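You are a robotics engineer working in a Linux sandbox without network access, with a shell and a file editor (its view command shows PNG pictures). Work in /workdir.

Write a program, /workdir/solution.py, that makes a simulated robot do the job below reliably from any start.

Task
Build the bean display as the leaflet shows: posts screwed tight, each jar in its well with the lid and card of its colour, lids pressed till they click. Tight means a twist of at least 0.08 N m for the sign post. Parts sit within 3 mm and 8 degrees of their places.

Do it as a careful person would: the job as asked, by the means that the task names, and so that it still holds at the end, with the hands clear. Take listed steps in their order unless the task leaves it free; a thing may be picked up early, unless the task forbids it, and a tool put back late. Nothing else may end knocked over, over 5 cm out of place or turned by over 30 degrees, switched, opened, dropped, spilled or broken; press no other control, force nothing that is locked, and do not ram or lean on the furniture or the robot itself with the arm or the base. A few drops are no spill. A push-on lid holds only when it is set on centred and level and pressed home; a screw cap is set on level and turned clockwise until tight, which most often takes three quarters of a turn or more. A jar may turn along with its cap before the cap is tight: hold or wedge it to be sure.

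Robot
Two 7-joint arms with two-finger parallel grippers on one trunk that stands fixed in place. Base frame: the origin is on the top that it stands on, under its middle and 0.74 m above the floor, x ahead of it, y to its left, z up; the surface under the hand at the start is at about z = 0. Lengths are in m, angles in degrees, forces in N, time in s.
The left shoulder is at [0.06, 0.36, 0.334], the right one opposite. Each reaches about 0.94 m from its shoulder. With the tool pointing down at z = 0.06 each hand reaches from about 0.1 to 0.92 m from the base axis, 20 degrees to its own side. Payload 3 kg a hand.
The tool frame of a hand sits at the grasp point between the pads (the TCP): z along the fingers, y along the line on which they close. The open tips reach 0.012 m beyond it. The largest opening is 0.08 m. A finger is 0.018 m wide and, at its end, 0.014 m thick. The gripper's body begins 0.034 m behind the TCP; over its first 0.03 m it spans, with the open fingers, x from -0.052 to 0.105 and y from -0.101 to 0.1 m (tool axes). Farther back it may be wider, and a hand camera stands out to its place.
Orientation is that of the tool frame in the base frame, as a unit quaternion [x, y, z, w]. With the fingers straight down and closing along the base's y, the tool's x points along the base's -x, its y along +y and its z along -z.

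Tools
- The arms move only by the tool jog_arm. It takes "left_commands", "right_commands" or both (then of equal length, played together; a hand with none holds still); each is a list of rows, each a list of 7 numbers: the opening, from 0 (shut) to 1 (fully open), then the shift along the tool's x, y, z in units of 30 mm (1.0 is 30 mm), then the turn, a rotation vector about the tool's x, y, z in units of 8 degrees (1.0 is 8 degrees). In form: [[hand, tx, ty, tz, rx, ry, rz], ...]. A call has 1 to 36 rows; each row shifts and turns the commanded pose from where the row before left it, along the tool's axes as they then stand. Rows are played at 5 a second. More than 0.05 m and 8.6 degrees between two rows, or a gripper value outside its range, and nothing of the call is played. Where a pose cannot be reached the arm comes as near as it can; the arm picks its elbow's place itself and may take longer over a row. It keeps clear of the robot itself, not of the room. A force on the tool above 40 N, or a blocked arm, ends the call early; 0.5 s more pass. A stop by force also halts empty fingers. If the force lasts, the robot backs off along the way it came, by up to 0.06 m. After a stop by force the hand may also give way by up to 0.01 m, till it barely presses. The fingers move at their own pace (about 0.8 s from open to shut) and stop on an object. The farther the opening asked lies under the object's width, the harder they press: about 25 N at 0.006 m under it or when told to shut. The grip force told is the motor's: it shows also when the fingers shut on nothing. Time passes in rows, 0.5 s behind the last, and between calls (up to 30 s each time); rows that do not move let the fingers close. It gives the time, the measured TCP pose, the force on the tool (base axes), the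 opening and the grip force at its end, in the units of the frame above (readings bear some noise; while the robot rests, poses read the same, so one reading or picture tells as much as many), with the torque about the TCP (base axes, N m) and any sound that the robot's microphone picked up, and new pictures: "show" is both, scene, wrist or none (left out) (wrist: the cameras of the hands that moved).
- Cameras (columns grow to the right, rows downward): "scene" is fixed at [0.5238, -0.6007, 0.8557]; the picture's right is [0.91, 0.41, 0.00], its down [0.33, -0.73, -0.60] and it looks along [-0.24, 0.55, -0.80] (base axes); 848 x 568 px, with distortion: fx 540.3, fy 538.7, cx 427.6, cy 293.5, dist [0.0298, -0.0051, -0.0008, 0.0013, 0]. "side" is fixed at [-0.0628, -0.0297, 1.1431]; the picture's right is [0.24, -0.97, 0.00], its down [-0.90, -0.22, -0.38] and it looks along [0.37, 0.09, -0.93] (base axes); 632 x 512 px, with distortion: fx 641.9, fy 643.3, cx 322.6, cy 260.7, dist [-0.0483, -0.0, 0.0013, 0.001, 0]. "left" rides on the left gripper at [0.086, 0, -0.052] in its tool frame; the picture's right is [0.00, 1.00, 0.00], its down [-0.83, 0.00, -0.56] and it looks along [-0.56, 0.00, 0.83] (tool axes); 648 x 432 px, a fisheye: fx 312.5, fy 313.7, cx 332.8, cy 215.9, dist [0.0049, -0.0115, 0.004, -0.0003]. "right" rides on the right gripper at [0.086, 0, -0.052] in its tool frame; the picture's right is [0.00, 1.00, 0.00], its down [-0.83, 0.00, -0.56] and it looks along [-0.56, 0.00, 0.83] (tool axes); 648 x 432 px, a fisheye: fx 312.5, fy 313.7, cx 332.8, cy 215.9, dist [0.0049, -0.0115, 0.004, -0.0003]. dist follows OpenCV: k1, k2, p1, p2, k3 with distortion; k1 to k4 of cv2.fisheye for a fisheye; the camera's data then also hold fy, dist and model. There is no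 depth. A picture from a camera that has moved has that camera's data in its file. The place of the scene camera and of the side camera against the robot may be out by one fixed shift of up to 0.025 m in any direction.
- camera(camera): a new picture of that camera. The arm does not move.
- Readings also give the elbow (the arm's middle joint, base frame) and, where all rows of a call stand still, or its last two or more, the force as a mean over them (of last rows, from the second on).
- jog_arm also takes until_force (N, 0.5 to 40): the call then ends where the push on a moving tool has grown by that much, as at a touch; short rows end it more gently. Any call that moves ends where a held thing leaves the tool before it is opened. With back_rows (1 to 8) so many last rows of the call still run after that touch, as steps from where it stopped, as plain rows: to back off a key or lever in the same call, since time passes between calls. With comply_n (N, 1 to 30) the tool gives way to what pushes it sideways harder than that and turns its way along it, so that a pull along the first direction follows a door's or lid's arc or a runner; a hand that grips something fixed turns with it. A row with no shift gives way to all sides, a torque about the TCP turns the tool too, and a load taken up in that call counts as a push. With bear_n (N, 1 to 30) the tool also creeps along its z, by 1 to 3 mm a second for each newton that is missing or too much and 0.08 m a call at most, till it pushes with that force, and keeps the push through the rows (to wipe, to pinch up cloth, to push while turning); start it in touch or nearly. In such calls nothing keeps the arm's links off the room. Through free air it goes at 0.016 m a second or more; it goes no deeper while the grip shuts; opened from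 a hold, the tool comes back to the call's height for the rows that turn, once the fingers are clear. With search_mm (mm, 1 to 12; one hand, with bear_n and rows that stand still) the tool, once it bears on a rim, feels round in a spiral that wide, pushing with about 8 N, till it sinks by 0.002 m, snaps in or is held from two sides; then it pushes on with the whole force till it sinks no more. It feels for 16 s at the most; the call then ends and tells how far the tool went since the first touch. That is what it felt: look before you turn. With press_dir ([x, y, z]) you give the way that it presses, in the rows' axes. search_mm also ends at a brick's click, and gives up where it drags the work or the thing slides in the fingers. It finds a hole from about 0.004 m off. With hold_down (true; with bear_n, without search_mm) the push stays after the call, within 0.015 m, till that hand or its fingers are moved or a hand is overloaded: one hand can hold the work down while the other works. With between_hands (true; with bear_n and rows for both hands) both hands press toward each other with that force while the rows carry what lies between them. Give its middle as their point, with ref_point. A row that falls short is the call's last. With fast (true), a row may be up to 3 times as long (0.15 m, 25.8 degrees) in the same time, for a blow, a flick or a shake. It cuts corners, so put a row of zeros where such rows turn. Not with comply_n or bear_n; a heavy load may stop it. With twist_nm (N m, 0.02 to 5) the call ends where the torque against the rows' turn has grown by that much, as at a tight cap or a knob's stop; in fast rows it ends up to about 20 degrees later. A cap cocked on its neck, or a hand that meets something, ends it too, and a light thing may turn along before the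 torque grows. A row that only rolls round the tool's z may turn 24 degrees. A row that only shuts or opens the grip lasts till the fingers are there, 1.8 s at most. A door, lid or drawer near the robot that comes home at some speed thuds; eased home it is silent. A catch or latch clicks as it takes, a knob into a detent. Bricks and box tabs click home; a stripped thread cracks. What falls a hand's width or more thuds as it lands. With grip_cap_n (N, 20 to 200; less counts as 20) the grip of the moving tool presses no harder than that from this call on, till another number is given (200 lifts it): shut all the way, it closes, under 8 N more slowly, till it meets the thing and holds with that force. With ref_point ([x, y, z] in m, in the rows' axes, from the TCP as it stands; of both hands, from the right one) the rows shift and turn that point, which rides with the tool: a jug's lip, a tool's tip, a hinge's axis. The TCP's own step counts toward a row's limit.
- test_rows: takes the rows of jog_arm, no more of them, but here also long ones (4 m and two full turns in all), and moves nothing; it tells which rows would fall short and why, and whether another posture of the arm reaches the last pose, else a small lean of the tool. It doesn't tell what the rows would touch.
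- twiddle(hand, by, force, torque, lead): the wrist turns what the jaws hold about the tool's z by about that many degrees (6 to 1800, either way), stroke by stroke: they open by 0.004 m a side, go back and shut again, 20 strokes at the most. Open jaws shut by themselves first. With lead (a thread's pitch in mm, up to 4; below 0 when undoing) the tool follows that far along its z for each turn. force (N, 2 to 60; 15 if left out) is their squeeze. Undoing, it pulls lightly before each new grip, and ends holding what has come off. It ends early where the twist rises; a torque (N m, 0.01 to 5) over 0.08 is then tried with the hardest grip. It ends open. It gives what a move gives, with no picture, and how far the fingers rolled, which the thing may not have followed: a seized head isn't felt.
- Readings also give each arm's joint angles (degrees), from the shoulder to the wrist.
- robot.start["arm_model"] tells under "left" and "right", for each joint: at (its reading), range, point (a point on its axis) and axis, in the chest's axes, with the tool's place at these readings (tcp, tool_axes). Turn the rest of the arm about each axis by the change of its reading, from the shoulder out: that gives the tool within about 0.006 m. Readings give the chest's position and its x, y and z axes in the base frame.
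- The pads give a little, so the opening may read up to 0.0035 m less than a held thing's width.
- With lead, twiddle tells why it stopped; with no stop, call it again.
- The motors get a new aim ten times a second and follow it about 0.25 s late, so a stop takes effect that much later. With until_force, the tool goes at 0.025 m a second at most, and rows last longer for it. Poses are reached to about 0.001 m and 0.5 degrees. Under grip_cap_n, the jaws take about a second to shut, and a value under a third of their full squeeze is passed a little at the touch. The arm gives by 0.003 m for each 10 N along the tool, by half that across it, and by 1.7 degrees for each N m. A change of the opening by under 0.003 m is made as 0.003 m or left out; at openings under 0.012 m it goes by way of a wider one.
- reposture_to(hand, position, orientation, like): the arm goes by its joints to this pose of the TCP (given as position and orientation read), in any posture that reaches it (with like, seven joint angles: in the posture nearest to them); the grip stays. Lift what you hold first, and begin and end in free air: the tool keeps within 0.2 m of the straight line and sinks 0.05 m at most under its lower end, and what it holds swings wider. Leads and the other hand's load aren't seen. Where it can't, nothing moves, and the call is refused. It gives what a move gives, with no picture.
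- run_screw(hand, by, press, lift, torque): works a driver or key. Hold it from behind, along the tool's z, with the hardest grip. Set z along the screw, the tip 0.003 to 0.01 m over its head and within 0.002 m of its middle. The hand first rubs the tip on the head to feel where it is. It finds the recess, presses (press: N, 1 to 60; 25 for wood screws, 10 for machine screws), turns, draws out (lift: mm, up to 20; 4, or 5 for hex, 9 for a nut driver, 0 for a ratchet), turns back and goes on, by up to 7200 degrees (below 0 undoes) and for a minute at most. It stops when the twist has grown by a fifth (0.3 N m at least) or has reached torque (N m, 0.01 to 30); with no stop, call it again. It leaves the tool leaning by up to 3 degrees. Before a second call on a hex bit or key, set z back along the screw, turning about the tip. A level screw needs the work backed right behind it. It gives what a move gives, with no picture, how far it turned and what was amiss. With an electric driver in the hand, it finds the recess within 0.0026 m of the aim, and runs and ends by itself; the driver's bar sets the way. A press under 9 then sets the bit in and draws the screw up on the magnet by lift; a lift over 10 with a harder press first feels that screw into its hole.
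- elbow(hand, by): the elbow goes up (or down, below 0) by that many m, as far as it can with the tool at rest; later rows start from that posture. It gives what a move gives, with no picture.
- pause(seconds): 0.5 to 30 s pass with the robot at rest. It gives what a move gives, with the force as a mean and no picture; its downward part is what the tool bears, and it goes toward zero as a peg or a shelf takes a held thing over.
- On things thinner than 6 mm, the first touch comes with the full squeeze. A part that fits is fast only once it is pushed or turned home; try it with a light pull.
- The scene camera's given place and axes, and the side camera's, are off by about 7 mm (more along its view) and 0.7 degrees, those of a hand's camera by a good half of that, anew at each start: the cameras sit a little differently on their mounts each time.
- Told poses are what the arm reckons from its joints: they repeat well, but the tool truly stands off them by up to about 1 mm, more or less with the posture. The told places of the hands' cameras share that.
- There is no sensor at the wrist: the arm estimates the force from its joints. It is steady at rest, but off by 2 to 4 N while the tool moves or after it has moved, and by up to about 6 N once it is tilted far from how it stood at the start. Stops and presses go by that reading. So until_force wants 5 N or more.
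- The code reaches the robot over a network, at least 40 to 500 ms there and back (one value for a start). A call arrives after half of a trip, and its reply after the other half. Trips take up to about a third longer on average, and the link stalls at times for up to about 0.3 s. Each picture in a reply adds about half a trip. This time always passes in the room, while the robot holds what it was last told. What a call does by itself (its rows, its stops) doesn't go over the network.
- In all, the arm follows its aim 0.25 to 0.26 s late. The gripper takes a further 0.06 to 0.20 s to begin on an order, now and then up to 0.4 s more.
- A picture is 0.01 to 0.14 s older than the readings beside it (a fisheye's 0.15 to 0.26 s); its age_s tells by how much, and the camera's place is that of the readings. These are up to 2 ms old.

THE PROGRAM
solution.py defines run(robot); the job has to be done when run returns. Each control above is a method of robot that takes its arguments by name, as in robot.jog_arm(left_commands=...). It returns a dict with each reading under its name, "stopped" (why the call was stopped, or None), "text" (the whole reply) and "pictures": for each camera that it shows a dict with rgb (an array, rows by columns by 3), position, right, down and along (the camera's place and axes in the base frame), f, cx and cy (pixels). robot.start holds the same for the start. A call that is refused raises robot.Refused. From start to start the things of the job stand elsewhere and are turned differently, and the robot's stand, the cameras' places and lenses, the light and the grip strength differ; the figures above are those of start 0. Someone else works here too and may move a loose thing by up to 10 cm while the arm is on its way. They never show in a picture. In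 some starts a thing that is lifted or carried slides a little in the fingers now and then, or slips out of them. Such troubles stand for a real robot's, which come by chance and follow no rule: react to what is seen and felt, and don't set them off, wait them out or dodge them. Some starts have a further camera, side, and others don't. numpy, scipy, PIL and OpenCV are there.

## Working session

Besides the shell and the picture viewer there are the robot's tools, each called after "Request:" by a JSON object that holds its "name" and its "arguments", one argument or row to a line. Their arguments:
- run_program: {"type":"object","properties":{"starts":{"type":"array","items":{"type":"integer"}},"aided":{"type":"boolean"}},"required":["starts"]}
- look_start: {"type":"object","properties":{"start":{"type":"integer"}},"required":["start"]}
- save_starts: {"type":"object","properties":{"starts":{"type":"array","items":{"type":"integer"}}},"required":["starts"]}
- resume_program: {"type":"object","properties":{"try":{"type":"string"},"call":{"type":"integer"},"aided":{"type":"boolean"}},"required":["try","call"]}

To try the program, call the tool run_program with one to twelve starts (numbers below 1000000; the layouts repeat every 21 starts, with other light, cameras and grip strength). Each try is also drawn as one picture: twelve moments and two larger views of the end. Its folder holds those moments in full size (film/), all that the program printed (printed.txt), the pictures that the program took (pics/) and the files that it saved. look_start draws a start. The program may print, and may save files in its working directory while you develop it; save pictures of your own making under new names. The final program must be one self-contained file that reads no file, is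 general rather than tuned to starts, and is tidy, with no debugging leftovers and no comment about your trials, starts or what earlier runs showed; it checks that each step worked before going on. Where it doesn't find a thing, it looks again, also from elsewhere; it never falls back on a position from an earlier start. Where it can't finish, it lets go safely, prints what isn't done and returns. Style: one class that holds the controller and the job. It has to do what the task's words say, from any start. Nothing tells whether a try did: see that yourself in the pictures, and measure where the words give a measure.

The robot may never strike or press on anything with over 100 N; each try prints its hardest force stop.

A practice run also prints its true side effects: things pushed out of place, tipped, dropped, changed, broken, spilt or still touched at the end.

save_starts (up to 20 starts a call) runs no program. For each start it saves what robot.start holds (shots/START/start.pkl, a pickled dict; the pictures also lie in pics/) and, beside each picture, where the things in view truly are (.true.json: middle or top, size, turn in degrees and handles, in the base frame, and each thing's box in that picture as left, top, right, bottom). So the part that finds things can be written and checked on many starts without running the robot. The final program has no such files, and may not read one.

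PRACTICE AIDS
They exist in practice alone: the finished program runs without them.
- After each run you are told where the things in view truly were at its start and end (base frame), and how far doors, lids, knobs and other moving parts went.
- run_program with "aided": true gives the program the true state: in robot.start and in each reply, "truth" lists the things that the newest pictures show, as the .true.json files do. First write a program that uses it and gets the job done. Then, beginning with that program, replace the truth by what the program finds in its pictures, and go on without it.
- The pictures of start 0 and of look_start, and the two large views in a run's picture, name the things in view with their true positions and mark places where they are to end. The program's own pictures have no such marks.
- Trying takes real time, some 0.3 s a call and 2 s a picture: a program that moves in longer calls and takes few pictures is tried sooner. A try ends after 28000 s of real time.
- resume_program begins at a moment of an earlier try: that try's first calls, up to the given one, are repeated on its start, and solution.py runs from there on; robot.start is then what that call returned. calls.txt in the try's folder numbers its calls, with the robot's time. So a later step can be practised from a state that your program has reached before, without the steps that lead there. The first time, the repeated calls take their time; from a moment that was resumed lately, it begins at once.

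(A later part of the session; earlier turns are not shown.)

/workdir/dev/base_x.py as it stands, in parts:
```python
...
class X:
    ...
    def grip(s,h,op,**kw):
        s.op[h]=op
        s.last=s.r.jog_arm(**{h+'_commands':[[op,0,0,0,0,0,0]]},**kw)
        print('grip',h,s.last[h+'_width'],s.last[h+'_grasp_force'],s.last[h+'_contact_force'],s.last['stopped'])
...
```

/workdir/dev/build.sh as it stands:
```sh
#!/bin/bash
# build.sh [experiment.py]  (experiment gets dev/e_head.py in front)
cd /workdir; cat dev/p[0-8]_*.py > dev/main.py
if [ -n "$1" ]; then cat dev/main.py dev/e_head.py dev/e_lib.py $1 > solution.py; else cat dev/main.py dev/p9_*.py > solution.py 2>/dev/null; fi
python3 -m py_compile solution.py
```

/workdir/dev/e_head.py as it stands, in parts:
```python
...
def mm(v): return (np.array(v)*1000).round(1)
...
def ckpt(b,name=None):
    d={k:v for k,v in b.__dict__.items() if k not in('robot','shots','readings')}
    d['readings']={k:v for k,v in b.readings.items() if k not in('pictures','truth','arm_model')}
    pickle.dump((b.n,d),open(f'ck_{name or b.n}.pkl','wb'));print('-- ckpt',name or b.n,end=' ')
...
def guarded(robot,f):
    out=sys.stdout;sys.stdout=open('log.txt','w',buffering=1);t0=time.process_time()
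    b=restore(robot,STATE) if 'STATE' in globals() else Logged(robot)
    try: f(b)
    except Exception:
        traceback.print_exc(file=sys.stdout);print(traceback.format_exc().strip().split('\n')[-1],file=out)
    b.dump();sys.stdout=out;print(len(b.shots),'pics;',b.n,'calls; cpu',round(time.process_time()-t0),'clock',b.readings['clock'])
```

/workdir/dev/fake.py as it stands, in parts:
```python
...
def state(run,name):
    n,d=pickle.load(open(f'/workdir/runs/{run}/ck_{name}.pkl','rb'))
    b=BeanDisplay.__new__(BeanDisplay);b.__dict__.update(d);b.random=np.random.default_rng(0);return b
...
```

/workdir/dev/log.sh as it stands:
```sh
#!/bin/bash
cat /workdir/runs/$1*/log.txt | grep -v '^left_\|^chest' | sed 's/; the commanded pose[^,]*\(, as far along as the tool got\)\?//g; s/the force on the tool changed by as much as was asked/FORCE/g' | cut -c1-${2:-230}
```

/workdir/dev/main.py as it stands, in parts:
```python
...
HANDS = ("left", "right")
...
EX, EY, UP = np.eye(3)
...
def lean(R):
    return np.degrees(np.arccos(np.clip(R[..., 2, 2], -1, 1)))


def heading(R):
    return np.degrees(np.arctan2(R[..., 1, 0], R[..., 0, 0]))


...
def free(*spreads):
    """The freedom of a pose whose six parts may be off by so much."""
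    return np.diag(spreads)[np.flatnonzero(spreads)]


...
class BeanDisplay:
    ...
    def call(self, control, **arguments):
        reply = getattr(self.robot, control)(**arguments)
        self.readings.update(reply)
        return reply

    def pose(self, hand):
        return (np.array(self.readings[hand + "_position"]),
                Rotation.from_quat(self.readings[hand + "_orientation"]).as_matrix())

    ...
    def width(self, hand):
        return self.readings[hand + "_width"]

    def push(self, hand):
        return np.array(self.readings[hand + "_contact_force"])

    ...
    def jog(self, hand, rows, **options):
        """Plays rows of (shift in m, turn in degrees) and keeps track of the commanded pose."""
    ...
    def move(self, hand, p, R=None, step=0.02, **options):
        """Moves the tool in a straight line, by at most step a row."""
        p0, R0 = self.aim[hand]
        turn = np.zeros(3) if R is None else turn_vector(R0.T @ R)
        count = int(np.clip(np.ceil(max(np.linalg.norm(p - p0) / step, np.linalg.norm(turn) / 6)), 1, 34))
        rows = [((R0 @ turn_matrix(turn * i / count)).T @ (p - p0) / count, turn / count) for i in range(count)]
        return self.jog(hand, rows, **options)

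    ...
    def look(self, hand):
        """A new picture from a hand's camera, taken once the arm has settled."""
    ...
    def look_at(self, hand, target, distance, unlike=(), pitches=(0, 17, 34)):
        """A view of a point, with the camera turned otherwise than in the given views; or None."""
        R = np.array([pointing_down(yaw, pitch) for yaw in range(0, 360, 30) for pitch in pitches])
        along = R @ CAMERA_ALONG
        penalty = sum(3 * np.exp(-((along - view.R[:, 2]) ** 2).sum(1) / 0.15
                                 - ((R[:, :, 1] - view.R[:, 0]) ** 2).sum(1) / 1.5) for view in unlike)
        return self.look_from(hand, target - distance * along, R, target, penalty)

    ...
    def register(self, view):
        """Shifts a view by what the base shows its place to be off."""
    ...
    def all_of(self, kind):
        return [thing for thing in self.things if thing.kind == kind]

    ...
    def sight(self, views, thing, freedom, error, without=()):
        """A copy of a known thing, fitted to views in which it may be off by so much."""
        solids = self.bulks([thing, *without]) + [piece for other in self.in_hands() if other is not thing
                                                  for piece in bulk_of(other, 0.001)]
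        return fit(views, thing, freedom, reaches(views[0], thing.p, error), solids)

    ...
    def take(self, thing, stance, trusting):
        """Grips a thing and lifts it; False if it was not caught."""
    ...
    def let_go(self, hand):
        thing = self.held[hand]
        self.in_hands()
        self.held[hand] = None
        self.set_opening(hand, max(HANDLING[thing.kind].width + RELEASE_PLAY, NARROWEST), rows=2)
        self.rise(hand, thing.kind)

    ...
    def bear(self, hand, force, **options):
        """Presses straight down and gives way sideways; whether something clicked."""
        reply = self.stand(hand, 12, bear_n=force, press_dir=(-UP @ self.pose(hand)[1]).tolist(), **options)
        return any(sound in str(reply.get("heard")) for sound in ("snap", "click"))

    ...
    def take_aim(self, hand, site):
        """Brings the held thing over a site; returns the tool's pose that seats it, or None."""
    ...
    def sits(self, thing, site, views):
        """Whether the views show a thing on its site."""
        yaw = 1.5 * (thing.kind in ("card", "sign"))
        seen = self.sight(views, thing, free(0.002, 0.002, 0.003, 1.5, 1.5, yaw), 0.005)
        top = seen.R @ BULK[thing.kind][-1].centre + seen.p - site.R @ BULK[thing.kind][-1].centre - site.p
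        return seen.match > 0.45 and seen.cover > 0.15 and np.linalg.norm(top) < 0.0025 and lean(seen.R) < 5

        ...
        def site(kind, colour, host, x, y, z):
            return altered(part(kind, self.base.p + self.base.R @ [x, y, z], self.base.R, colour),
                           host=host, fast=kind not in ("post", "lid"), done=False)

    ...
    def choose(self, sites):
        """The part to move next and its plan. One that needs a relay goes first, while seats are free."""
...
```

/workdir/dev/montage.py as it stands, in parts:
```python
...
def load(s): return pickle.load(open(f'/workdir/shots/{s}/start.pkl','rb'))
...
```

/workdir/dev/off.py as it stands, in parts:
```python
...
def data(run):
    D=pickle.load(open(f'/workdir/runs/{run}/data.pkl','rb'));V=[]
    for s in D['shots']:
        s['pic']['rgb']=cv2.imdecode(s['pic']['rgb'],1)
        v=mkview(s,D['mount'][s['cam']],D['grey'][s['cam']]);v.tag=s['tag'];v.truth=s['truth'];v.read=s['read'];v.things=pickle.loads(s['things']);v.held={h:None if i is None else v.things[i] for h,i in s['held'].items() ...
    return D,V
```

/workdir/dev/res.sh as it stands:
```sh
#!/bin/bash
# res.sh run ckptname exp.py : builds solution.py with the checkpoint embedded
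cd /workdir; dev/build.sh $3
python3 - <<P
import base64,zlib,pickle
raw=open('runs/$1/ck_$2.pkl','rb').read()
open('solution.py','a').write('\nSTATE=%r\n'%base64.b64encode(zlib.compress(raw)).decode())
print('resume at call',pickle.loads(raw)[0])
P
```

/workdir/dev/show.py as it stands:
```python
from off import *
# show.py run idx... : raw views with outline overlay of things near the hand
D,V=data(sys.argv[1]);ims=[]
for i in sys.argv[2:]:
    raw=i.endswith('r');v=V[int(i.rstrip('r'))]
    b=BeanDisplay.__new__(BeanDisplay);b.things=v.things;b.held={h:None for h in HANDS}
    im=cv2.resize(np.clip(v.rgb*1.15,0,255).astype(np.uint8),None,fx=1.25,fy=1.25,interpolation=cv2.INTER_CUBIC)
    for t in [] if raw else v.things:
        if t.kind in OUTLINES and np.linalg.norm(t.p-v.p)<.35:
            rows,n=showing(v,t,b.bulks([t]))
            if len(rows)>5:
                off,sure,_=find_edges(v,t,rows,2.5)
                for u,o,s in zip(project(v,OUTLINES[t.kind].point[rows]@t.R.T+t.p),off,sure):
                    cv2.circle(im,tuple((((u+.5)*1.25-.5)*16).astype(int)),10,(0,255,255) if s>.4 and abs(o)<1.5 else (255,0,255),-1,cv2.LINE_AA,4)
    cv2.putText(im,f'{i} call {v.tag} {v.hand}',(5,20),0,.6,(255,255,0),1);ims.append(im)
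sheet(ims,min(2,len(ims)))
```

```bash
cd /workdir/dev; ./log.sh 021 200
```

```text
      #0 reach red lid m0.86 c1.00 d[-0.3 -1.   0. ] r[0. 0. 0.]
      #1 track_base base m0.89 c0.14 d[-0.1 -2.6  0. ] r[ 0.  0. -0.]
      #1 sight_load red lid m0.41 c0.82 d[-0.5 -0.  -0.1] r[ 0.19  0.04 -0.  ]
      #1 sight_load red lid m0.41 c0.82 d[-0.4 -0.1  0.3] r[ 0.91  0.24 -0.  ]
      #1 centred red jar m1.00 c1.00 d[ 1.2 -1.4  0. ] r[0. 0. 0.]
   [245] jog_arm left stopped in row 6 (left hand): FORCE [260.6 153.   89.2] [-0.5  1.2  0.3]
       {'clock': 683.4, 'the left tool went since the first touch': [-0.0008, 0.0037, -0.002]}
   [246] bear 8 {'search_mm': 3} False went [-1.   3.2 -5.5] F [-0.6  0.6 10.1]
   [246] lower True off [-0.7  3.1  1. ] F [-0.6  0.6 10.1] w 0.0513
  [246] lowered tcp [259.6 156.2  83.7] F [-0.6  0.6 10.1] w 0.0513 grip 36.2
   [247] heard snap
   [247] bear 30 {} True went [ 0.6 -0.9 -1.7] F [-3.7  4.5 33. ]
  [247] bore tcp [260.2 155.3  82. ] F [-3.7  4.5 33. ] w 0.0513 grip 35.8
  [248] stood tcp [260.4 155.1  82. ] F [-3.2  3.8 32.5] w 0.0513 grip 36.2
   [249] SHORT left by [ 0.1 -0.2 -3. ] [0.07 0.09 0.01] at [260.3 155.1  82. ] q [  53.1   -2.5   -6.7  167.6  -13.8   28.1 -195.1] | ["left joints allow a turn about the tool's z of: [10.0, -310.0]"
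  [249] up3 tcp [260.3 155.1  82. ] F [-1.7 -0.7 21. ] w 0.0513 grip 36.0
   [250] SHORT left by [ 0. -0. -6.] [0.07 0.09 0.01] at [260.2 155.3  82. ] q [  53.1   -2.6   -6.7  167.6  -14.    28.1 -195. ] | ["left joints allow a turn about the tool's z of: [10.0, -310.0]"]
  [250] up3 tcp [260.2 155.3  82. ] F [ 0.  -2.4 14. ] w 0.0513 grip 36.4
  [251] up3 tcp [259.8 155.9  82.4] F [-0.6 -2.3  5.2] w 0.0513 grip 36.4
   [252] SHORT left by [-1.3  1.8 -4.2] [ 0.09 -0.07 -0.01] at [258.9 157.1  83.8] q [  53.    -3.3   -6.7  168.   -14.3   28.5 -194.8] | ["left joints allow a turn about the tool's z of: [10.0, -310.
  [252] up3 tcp [258.9 157.1  83.8] F [ 0.2 -0.1 -0.6] w 0.0513 grip 36.4
-- ckpt lids       #2 reach blue card m0.87 c1.00 d[-1.   0.7  0. ] r[0.   0.   0.11]
  [263] shut tcp [ 306.9 -332.2   48.7] F [0.6 0.4 1.5] w 0.0033 grip 37.3
  [264] dragged tcp [ 336.3 -334.6   48.8] F [-1.3  1.   1.1] w 0.0033 grip 37.0
      #3 f red card m0.72 c1.00 d[-1.8  0.2  0. ] r[0.   0.   0.58]
      #3 f green card m0.97 c0.48 d[-2.7 -0.7  0. ] r[0.   0.   0.59]
      #3 f yellow card m0.00 c0.00 d[0. 0. 0.] r[0. 0. 0.]
      #4 track_base base m0.93 c0.17 d[ 0.5 -1.1  0. ] r[ 0.    0.   -0.11]
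      #4 sight_load blue card m1.00 c0.84 d[ 0.5 -0.2  0.5] r[-0.13  0.03  0.04]
      #4 sight_load blue card m1.00 c0.84 d[ 0.5 -0.3  0.8] r[-1.1   0.04  0.02]
   [274] lower True off [0.  0.3 7. ] F [ 0.   1.4 -0.7] w 0.0033
      #5 track_base base m0.84 c0.35 d[-0.3  0.2  0. ] r[ 0.    0.   -0.07]
      #5 sits blue card m0.96 c1.00 d[0.2 0.2 0.4] r[-0.01 -0.02 -0.23]
   sits True
  [280] pressed tcp [207.2 -10.   73.9] F [-0.3  0.6  3.1] w 0.0 grip 26.4
[-0.4 -1.  -0.2]
-- ckpt blue -- ckpt 282 == yellow card [ 343.6 -273.4    5. ] -> [207.2 -98.5  14.2] left pitch 0 grip [  0. -18.  49.] cost 5.6 t=748 cpu=5
      #7 reach yellow card m1.00 c1.00 d[-2.1 -1.3  0. ] r[0.   0.   0.87]
      #8 track_base base m0.79 c0.13 d[0.6 0.1 0. ] r[ 0.    0.   -0.03]
      #8 sight_load yellow card m0.88 c0.55 d[ 0.3 -0.4  0.3] r[-0.15  0.02  0.01]
      #8 sight_load yellow card m0.88 c0.55 d[0.3 0.2 0.7] r[0.73 0.01 0.  ]
   [296] lower True off [-0.3 -0.2  6.4] F [ 0.5 -0.4  1. ] w 0.003
      #9 track_base base m0.62 c0.20 d[-0.2 -0.   0. ] r[0.   0.   0.01]
      #9 sits yellow card m1.00 c1.00 d[-0.3  0.5  0.1] r[-0.09  0.07  0.1 ]
   sits True
-- ckpt 299 == green card [ 288.  -267.5    5. ] -> [208.3  69.5  14.2] left pitch 15 grip [ 0. 18. 44.] cost 5.8 t=781 cpu=7
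      #10 reach green card m1.00 c1.00 d[-2.5 -1.9  0. ] r[0.   0.   0.58]
      #11 track_base base m0.96 c0.16 d[ 0.  -0.3  0. ] r[ 0.    0.   -0.03]
      #11 sight_load green card m0.96 c0.82 d[0.8 0.2 0.1] r[ 0.01 -0.05 -0.07]
      #11 sight_load green card m0.98 c0.82 d[0.8 0.8 3. ] r[-0.03  0.03 -0.01]
   [320] lower True off [0.1 0.2 7.2] F [ 0.3  0.8 -0.7] w 0.0033
      #12 track_base base m0.72 c0.38 d[-0.3  0.1  0. ] r[0.   0.   0.05]
      #12 sits green card m0.98 c1.00 d[ 0.  -0.1 -0.1] r[-0.01  0.07 -0.32]
   sits True
-- ckpt 323 == red card [ 279.8 -347.6    5. ] -> [208.4 153.3  14.2] left pitch 15 grip [ 0. 18. 49.] cost 7.4 t=822 cpu=8
      #13 reach red card m0.69 c1.00 d[-1.7 -0.1  0. ] r[0.   0.   0.57]
      #14 track_base base m0.92 c0.12 d[0.  0.4 0. ] r[ 0.    0.   -0.03]
      #14 sight_load red card m0.99 c0.80 d[0.4 0.3 0.1] r[ 0.1   0.02 -0.  ]
      #14 sight_load red card m1.00 c0.80 d[0.4 0.3 0.1] r[-0.38  0.02 -0.04]
   [339] lower True off [-0.1  0.6  7.1] F [ 0.5  1.  -0.4] w 0.003
      #15 track_base base m0.78 c0.29 d[0.  0.1 0. ] r[ 0.    0.   -0.01]
      #15 sits red card m0.93 c1.00 d[-0.5  0.4  1.7] r[-0.06  0.15  0.09]
   sits True
-- ckpt 342 == sign [358.4  29.6   0. ] -> [298.9  27.3 123.1] left pitch 0 grip [  0.  -10.   49.5] cost 5.2 t=860 cpu=9
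      #16 reach sign m0.57 c0.72 d[ 0.8 -0.8  0. ] r[ 0.    0.   -0.36]
      #17 track_base base m0.74 c0.27 d[ 0.2 -0.3  0. ] r[ 0.    0.   -0.01]
   TRAVEL FAILED right [ 37.57  -7.95   1.17 130.06   5.01  91.57   7.3 ] from [ 19.  -34.9   0.4  94.9   0.6  85.2  -0.5]
   TRAVEL FAILED right [ 50.14  -8.28  -1.52 130.47  -6.51  91.28  -9.49] from [ 19.  -34.9   0.4  94.9   0.6  85.2  -0.5]
      #18 sight_load sign m0.78 c0.74 d[ 0.4  1.  -0.2] r[0.21 0.06 0.03]
      #18 sight_load sign m0.80 c0.75 d[ 0.4  1.2 -0.2] r[0.3  0.06 0.04]
   [357] jog_arm left stopped in row 4 (left hand): FORCE [298.7  36.2 229.1] [0.3 1.2 0.5]
   [358] jog_arm left stopped in row 12 (left hand): it sank and bears again, or is held from two sides [298.6  37.2 172.2] [-0.7  0.3  1.4]
       {'clock': 894.0, 'the left tool went since the first touch': [-0.0002, 0.0003, -0.0537]}
   [358] bear 8 {'search_mm': 3} False went [ -0.1   1.  -56.9] F [-0.7  0.3  1.4]
   [358] lower True off [0.  0.9 0. ] F [-0.7  0.3  1.4] w 0.0177
      #19 track_base base m0.86 c0.39 d[-0.2  0.1  0. ] r[0. 0. 0.]
      #19 sits sign m0.55 c0.64 d[ 0.8 -0.3  1.3] r[-0.07  0.31 -0.79]
   sits False
-- ckpt sign 
```

```bash
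cd /workdir/dev
python3 show.py 021_start20 1 16 17 18 19 0
```

```text
(no output)
```

View /workdir/dev/out/a.png

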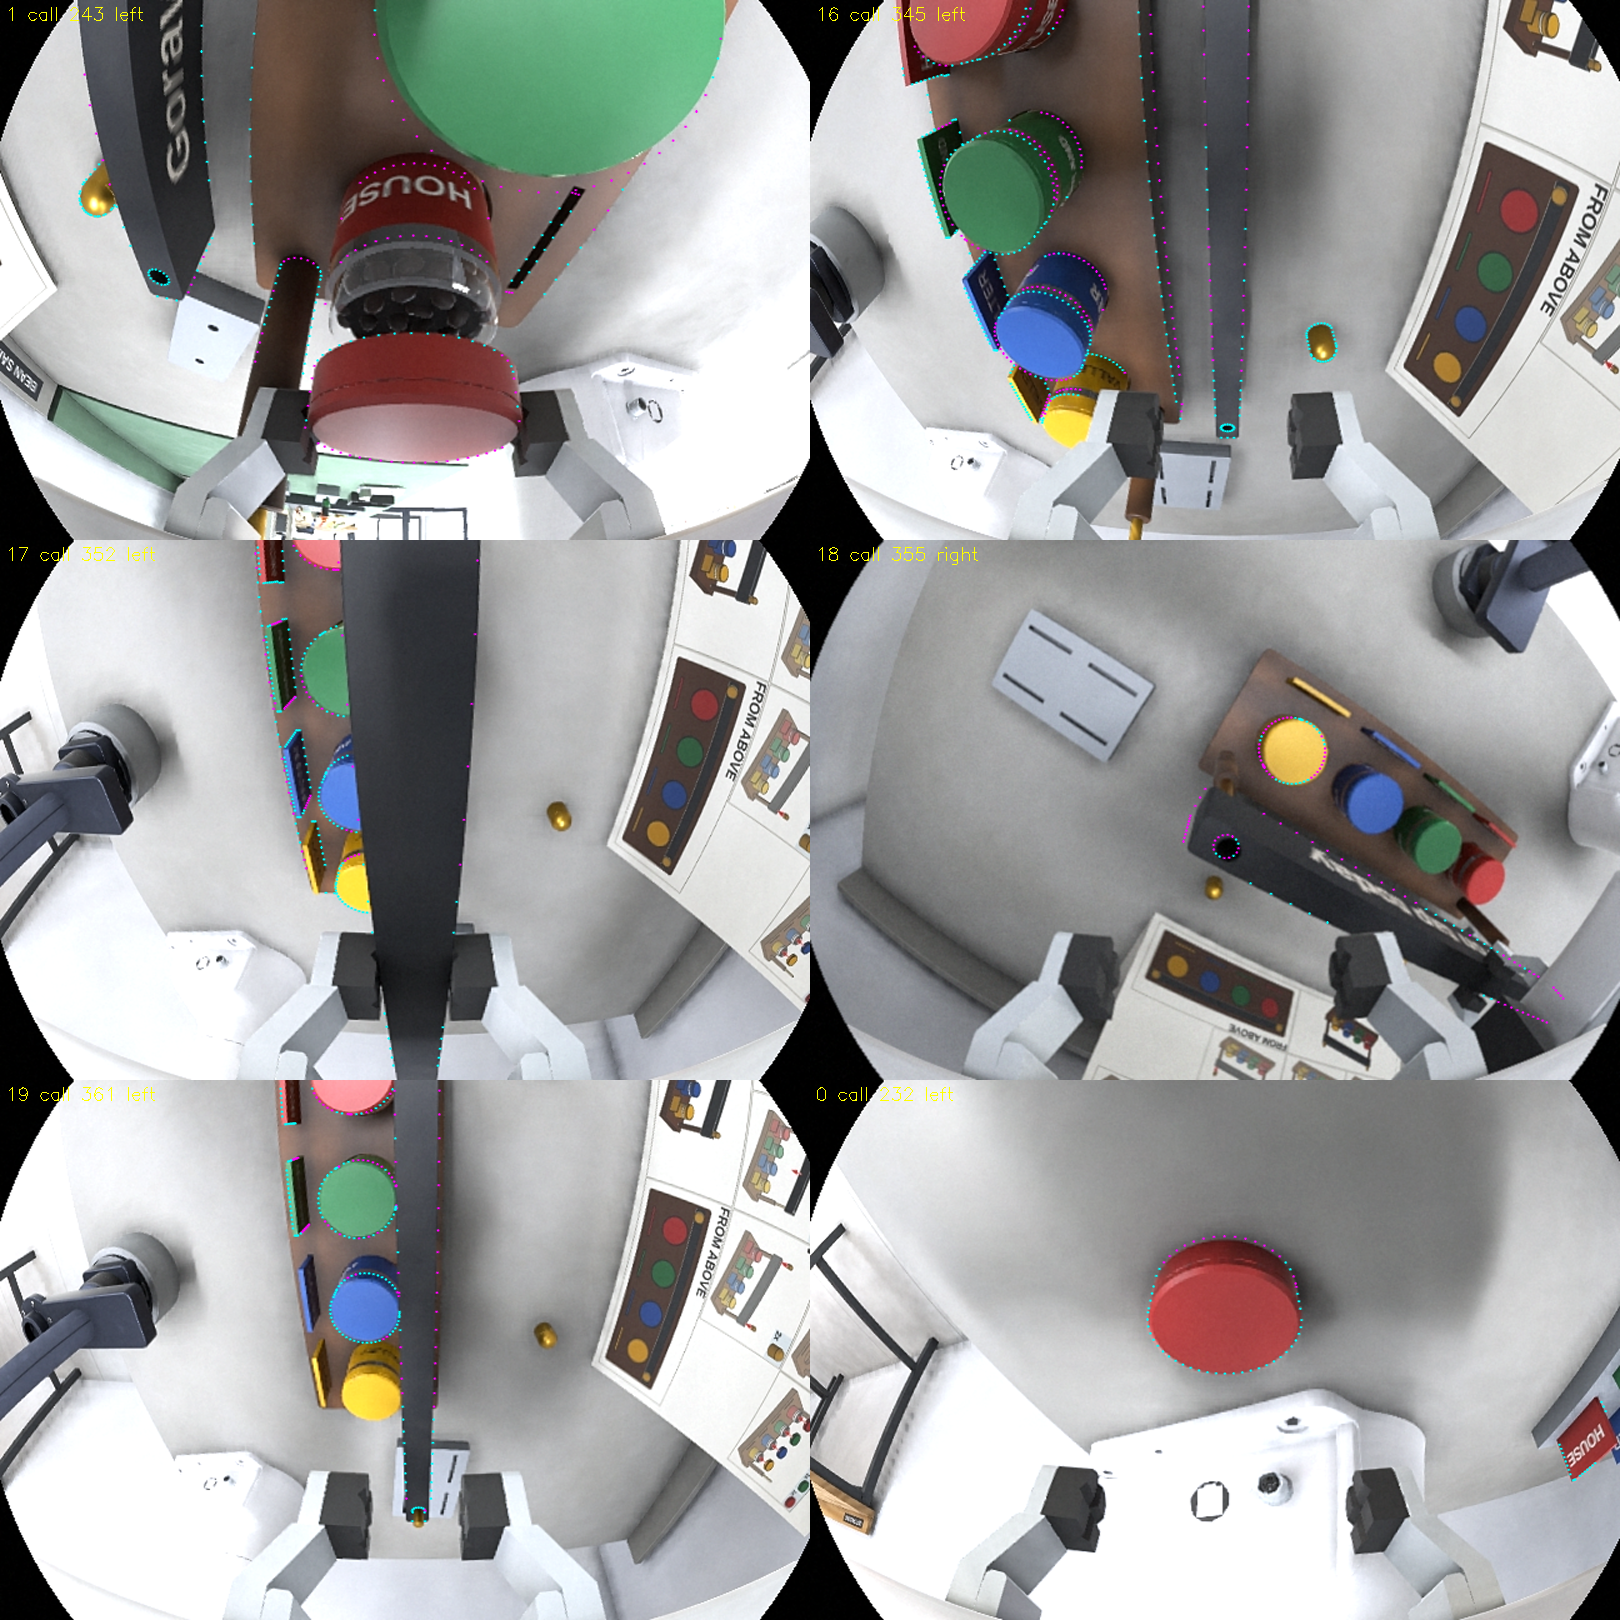

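```bash
cd /workdir/dev; cat > t.py <<'EOF'
from fake import *
D,V=data('021_start20');b=state('021_start20','sign')
t=b.all_of('sign')[0];s=[s for s in b.sites if s.kind=='sign'][0]
print(t.p,s.p,heading(t.R),heading(s.R),t.host is b.base)
seen=b.sight([V[19]],t,free(0.002, 0.002, 0.003, 1.5, 1.5, 1.5),.005);print(seen.p*1000,s.p*1000,seen.match,seen.cover,lean(seen.R),seen.doubt)
print(b.sits(t,s,[V[19]]))
EOF
python3 t.py
cat > e1.py <<'EOF'
def run(robot):
    def f(b):
        for k in (0,1):
            sites=[s for s in b.sites if s.kind=='finial' and not s.done]
            t,pl=b.choose(sites[:1]);h=pl.hand;site=pl.site
            print(h,'pitch',-np.degrees(np.arcsin(-pl.grip.R[0,2])),mm(-pl.grip.R.T@pl.grip.p),pl.cost)
            b.take(t,pl,False);p,R=b.take_aim(h,site)
            b.move(h,p+.015*UP,R,step=.004,until_force=10);ckpt(b)
            for i in range(12):
                b.jog(h,[(-.002*UP@R,np.zeros(3))]);print('   off',mm(b.pose(h)[0]-p),b.push(h),b.width(h))
                if b.push(h)[2]>12: break
            b.look(h)
            if k==0:
                b.bear(h,25);print('   off',mm(b.pose(h)[0]-p))
            F=b.push(h)[2]
            b.jog(h,[(.0003*F*UP@R,np.zeros(3))]);print('   off',mm(b.pose(h)[0]-p),b.push(h))
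            if k==1:
                r=b.call('twiddle',hand=h,by=400,force=15,torque=.05,lead=0.001);print('   off',mm(b.pose(h)[0]-p),b.push(h))
                b.opening[h]=b.width(h)
            else:
                for i in range(3):
                    b.jog(h,[(.001*UP@R,np.zeros(3))]);print('   pull off',mm(b.pose(h)[0]-p),b.push(h),b.width(h))
                b.jog(h,[(-.003*UP@R,np.zeros(3))])
            b.aim[h]=b.pose(h);b.let_go(h);t.p,t.R,t.host=site.p,site.R,site.host;site.done,site.thing=True,t
            b.sits(t,site,[b.look(h)])
        for h in HANDS:
            for t in b.all_of('finial'):
                v=b.look_at(h,t.p,.16,pitches=(-15,0))
                if v: b.sight([b.register(v)],t,free(.001,.001,.004,0,0,0),.005)
    guarded(robot,f)
EOF
./res.sh 021_start20 sign dev/e1.py
```

```text
[0.3  0.03 0.12] [0.3  0.03 0.12] -0.2815119279936464 -0.2815119279936464 True
[299.39  26.86 123.98] [298.62  27.12 122.67] 0.5543808741216283 0.6428571428571429 5.089461263655453 [0.   0.   0.   0.96 1.29 0.12]
False
resume at call 361
```

Request:
{"name": "resume_program", "arguments": {
  "try": "021_start20",
  "call": 361,
  "aided": true
}}

```text
start 20: the program ran to its end; ended at 1070 s after 73 calls; force stops 0; side effects: none; picture: runs/022_start20/film.png
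truly, at the start (base frame, m): house blend jar middle [0.113, 0.159, 0.031], turned 83.0 degrees; house blend card middle [0.25, -0.345, 0.028], turned -96.0 degrees; highland coffee jar middle [0.306, 0.513, 0.031], turned -30.0 degrees; highland coffee card middle [0.258, -0.265, 0.028], turned -96.0 degrees; filter coffee jar middle [0.183, 0.292, 0.031], turned -20.0 degrees; filter coffee card middle [0.306, -0.35, 0.028], turned -96.0 degrees; valley coffee jar middle [0.263, 0.42, 0.031], turned 37.0 degrees; valley coffee card middle [0.314, -0.271, 0.028], turned -96.0 degrees; brass finial middle [0.405, 0.183, 0.013], turned -33.0 degrees; brass finial middle [0.427, -0.077, 0.013], turned -3.0 degrees; header sign middle [0.358, 0.03, 0.023], turned -90.0 degrees; jar lid middle [0.035, -0.202, 0.008], turned 139.0 degrees; jar lid middle [0.433, 0.089, 0.008], turned -132.0 degrees; jar lid middle [0.564, -0.309, 0.008], turned 176.0 degrees; jar lid middle [0.397, -0.234, 0.008], turned 130.0 degrees; sign post middle [0.377, 0.334, 0.09], turned -111.0 degrees
truly, at the end (base frame, m): house blend jar middle [0.259, 0.154, 0.045], turned 36.0 degrees; house blend card middle [0.208, 0.155, 0.037], turned 90.0 degrees; highland coffee jar middle [0.259, 0.07, 0.045], turned -105.0 degrees; highland coffee card middle [0.207, 0.071, 0.037], turned -90.0 degrees; filter coffee jar middle [0.259, -0.013, 0.045], turned 70.0 degrees; filter coffee card middle [0.207, -0.013, 0.037], turned 90.0 degrees; valley coffee jar middle [0.258, -0.097, 0.045], turned 156.0 degrees; valley coffee card middle [0.207, -0.097, 0.037], turned -90.0 degrees; brass finial middle [0.298, -0.137, 0.181], turned 177.0 degrees; brass finial middle [0.299, 0.193, 0.181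], turned 56.0 degrees; header sign middle [0.298, 0.028, 0.146], turned -90.0 degrees; jar lid middle [0.259, 0.154, 0.074], turned -12.0 degrees; jar lid middle [0.259, 0.07, 0.074], turned -101.0 degrees; jar lid middle [0.259, -0.013, 0.074], turned -140.0 degrees; jar lid middle [0.258, -0.097, 0.074], turned -140.0 degrees; sign post middle [0.298, -0.137, 0.1], turned -111.0 degrees
12 pics; 434 calls; cpu 14 clock 1070.0
```

```bash
cd /workdir/dev; ./log.sh 022 200
```

```text
right pitch 14.999999999999998 [-0. -0. 22.] 3.125545307050569
      #0 reach finial m0.66 c1.00 d[0.6 0.4 0. ] r[0. 0. 0.]
      #1 track_base base m0.68 c0.18 d[-0.4  2.4  0. ] r[0.   0.   0.12]
      #1 sight_load finial m0.42 c0.61 d[-0.4  0.7  0.7] r[ 0.09  0.01 -0.  ]
      #1 sight_load finial m0.52 c0.61 d[-0.3  0.7  0.6] r[-0.21  0.01 -0.  ]
      #1 centred pin m0.25 c0.53 d[ 0.7 -0.   0. ] r[ 0.  0. -0.]
-- ckpt 375    off [ 0.2  0.3 13.8] [-0.1  1.1  4.9] 0.0192
   off [ 0.2  0.9 10.8] [1.3 5.5 2.5] 0.0192
   off [0.3 0.7 9.8] [0.9 4.5 3.9] 0.0192
   off [0.  0.9 8.2] [0.8 4.2 3.7] 0.0192
   off [0.2 0.9 5.9] [1.  4.8 3.6] 0.0192
   off [0.3 1.  4.5] [1.2 4.7 4. ] 0.0192
   off [0.2 1.  3.5] [0.9 4.2 5.7] 0.0192
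   [383] SHORT right by [0.2 1.  4.3] [ 0.3  -0.04 -0.16] at [298.9 193.2 190.8] q [ 67.9  25.9   0.3 101.9  -6.1  66.1 -18.3] | ["right joints allow a turn about the tool's z of: [150.0, -200.0]"]
   off [0.2 1.  3.5] [ 0.1  2.3 10.1] 0.0192
   off [0.2 1.5 3.1] [-0.1  2.2 13.3] 0.0192
   [386] bear 25 {} False went [ 0.2  0.5 -4.8] F [-0.5  1.3 21.4]
   off [ 0.4  2.  -1.7]
   [387] SHORT right by [-0.1 -0.6 -6. ] [-0.4   0.08 -0.01] at [299.  193.5 185.9] q [ 67.7  26.4   0.5 101.8  -6.3  65.8 -18.3] | ["right joints allow a turn about the tool's z of: [150.0, -200.0]"]
   off [ 0.3  1.3 -1.4] [0.8 3.1 8.8]
   pull off [ 0.3  1.3 -1.4] [0.9 3.2 8.7] 0.0192
   pull off [ 0.3  1.3 -1.4] [1.2 4.3 6.4] 0.0192
   pull off [ 0.3  1.3 -1.4] [1.6 5.4 4.3] 0.0192
   [393] SHORT right by [-0.4 -1.7 -4.1] [ 0.01 -0.15  0.1 ] at [298.6 191.8 249.8] q [ 67.1  21.7   1.3  99.2  -6.2  73.2 -18.9] | ["right joints allow a turn about the tool's z of: [140.0, -200.0]"]
      #3 sits finial m0.75 c1.00 d[0.7 1.1 2.4] r[-0.16  0.15 -0.  ]
   sits False
right pitch 14.999999999999998 [-0. -0. 22.] 3.2456743878978966
      #4 reach finial m0.65 c1.00 d[0.  1.9 0. ] r[0. 0. 0.]
      #5 track_base base m0.59 c0.25 d[-0.5 -2.2  0. ] r[ 0.  0. -0.]
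      #5 sight_load finial m0.66 c0.61 d[-0.5  0.6  0.1] r[ 0.27  0.01 -0.  ]
      #5 sight_load finial m0.68 c0.61 d[-0.5  0.8  0.1] r[ 1.26  0.01 -0.01]
      #5 centred pin m0.06 c0.62 d[ 0.2 -0.4  0. ] r[ 0.  0. -0.]
   [407] SHORT right by [1.  1.9 2.7] [ 0.24 -0.11 -0.15] at [ 297.1 -130.5  201.1] q [ 50.4 -19.4  -2.3 159.1 -13.5  52.5 -32. ] | ["right joints allow a turn about the tool's z of: [160.0, -210.0]"]
-- ckpt 407    off [ 1.8  1.  15.2] [ 3.9 -1.8  9.6] 0.0192
   [409] SHORT right by [1.9 1.1 3.7] [ 0.32 -0.19 -0.14] at [ 298.  -131.3  198.2] q [ 50.2 -19.1  -2.3 159.3 -13.8  51.8 -31.9] | ["right joints allow a turn about the tool's z of: [160.0, -210.0]"]
   off [ 1.9  1.1 14.8] [ 4.9 -0.3 11.9] 0.0192
   off [ 2.   0.6 12.5] [ 4.4 -4.2 12. ] 0.0192
   off [ 2.   0.6 12.3] [ 5.4 -4.8 16.1] 0.0192
   [413] SHORT right by [-0.5 -0.8 -3.1] [-0.08  0.24 -0.03] at [ 297.5 -132.1  195.9] q [ 50.1 -18.8  -2.3 159.5 -13.6  51.5 -32. ] | ["right joints allow a turn about the tool's z of: [160.0, -210.0
   off [ 1.4  0.3 12.5] [ 4.2 -2.4  5.4]
   [414] twiddle right the grip shut on nothing [ 296.2 -130.7  206.5] [ 2.3 -0.4  2.2]
       {'clock': 1033.4, 'fingers rolled': 205.0, 'strokes': 5}
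   off [ 0.1  1.7 23.1] [ 2.3 -0.4  2.2]
      #7 sits finial m0.66 c1.00 d[ 0.  -4.7  2. ] r[ 0.32 -0.63  0.  ]
   sits False
      #8 f finial m0.51 c1.00 d[-0.8  1.9  2.9] r[ 0.  0. -0.]
      #9 f finial m0.07 c1.00 d[-0.  -0.1  0.2] r[ 0.  0. -0.]
      #10 f finial m0.12 c1.00 d[ 0.5 -0.1  1.5] r[ 0.  0. -0.]
      #11 f finial m0.06 c1.00 d[ 0.  -0.   0.1] r[ 0.  0. -0.]
```

```bash
cd /workdir/dev
python3 show.py 022_start20 0 1r 5r 3r 8r 9r
```

```text
(no output)
```

View /workdir/dev/out/a.png

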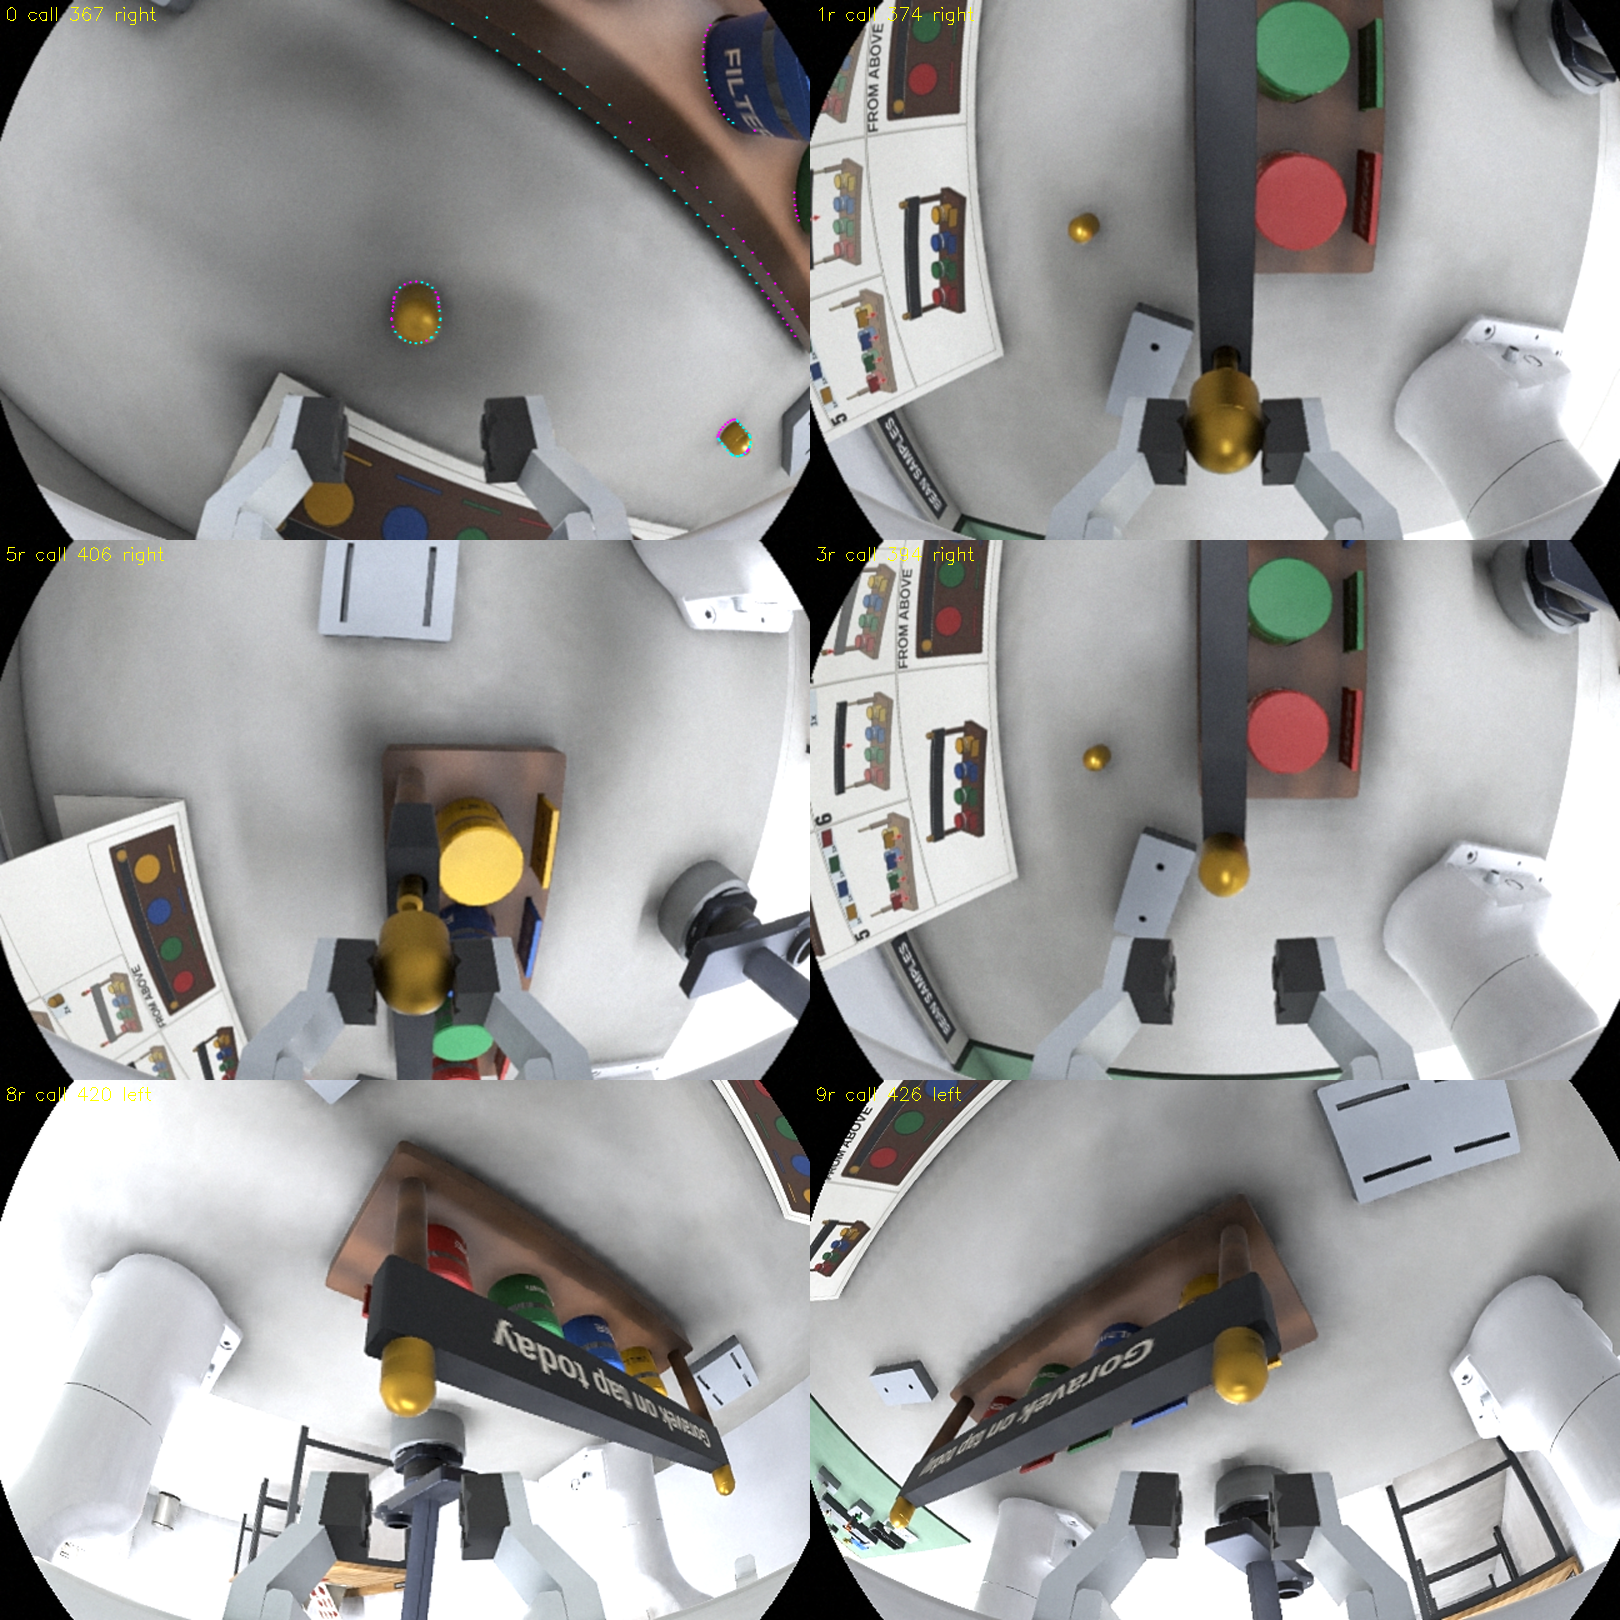

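```bash
cd /workdir; grep -h -i -A1 "twiddle\|strokes" runs/01[0-4]*/log.txt | cut -c1-260 | head -50; python3 - <<'EOF'
import pickle,glob
for f in sorted(glob.glob('/workdir/runs/0[12]*/data.pkl')):
    try:
        D=pickle.load(open(f,'rb'));g=[max(s['read']['left_grasp_force'],s['read']['right_grasp_force']) for s in D['shots']]
        print(f,max(g,default=0))
    except Exception as e: print(f,e)
EOF
```

```text
strokes: 7
  [64] twiddled tcp [299.8 145.1 166.8] F [-0.3 -0.2  0.4] M [-0.03, -0.09, -0.29] w 0.0148 grip 0.1
== ckpt tw call 65
--
   [66] twiddle stopped: the twist at the wrist rose to the torque asked for
    {'stopped': 'the twist at the wrist rose to the torque asked for', 'clock': 217.5, 'right_position': [0.3, 0.1452, 0.1667], 'right_orientation': [-0.672, 0.741, 0.0, -0.001], 'right_contact_force': [-1.1, -0.1, 1.6], 'right_mean force': [-1.09, -0.05, 1.63
['fingers rolled: 22.0', 'strokes: 2', 'stopped: the twist at the wrist rose to the torque asked for']
   [67] twiddle stopped: the twist at the wrist rose to the torque asked for
    {'stopped': 'the twist at the wrist rose to the torque asked for', 'clock': 228.6, 'right_position': [0.3, 0.1453, 0.1666], 'right_orientation': [-0.647, 0.762, 0.0, 0.0], 'right_contact_force': [-1.1, -0.3, 0.5], 'right_mean force': [-1.07, -0.26, 0.5], '
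['fingers rolled: 2.0', 'strokes: 2', 'stopped: the twist at the wrist rose to the torque asked for']
  [72] shut tcp [299.6 145.5 166.3] F [-1.5 -0.3  0.9] M [0.01, -0.17, -0.16] w 0.0077 grip 31.1
--
   [66] twiddle stopped: the twist at the wrist rose to the torque asked for
0.12    {'stopped': 'the twist at the wrist rose to the torque asked for', 'clock': 217.6, 'fingers rolled': 22.0, 'strokes': 2}
0.16    {'stopped': None, 'clock': 243.7, 'fingers rolled': 180.0, 'strokes': 4}
0.2    {'stopped': None, 'clock': 263.2, 'fingers rolled': 180.0, 'strokes': 3}
0.25    {'stopped': None, 'clock': 284.2, 'fingers rolled': 180.0, 'strokes': 3}
0.32    {'stopped': None, 'clock': 301.7, 'fingers rolled': 180.0, 'strokes': 3}
  thing at [299.5 142.   30.2] site [298.5 145.1  28.3]
--
   [96] twiddle stopped: the twist at the wrist rose to the torque asked for
    {'stopped': 'the twist at the wrist rose to the torque asked for', 'clock': 414.4, 'fingers rolled': 1037.0, 'strokes': 8}
  [96]  tcp [ 296.4 -186.5  166.1] F [-0.6 -0.3 -0.5] M [0.08, -0.06, 0.01] w 0.0148 grip 0.1
/workdir/runs/010_start13/data.pkl 32.1
/workdir/runs/011_start13/data.pkl 0.1
/workdir/runs/012_start13/data.pkl 32.3
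/workdir/runs/013_start13/data.pkl 32.3
/workdir/runs/014_start13/data.pkl 32.3
/workdir/runs/015_start13/data.pkl 32.7
/workdir/runs/016_start20/data.pkl 37.1
/workdir/runs/017_start20/data.pkl 0.2
/workdir/runs/018_start20/data.pkl 0
/workdir/runs/019_start20/data.pkl 0
/workdir/runs/020_start20/data.pkl 37.4
/workdir/runs/021_start20/data.pkl 37.5
/workdir/runs/022_start20/data.pkl 37.3
```

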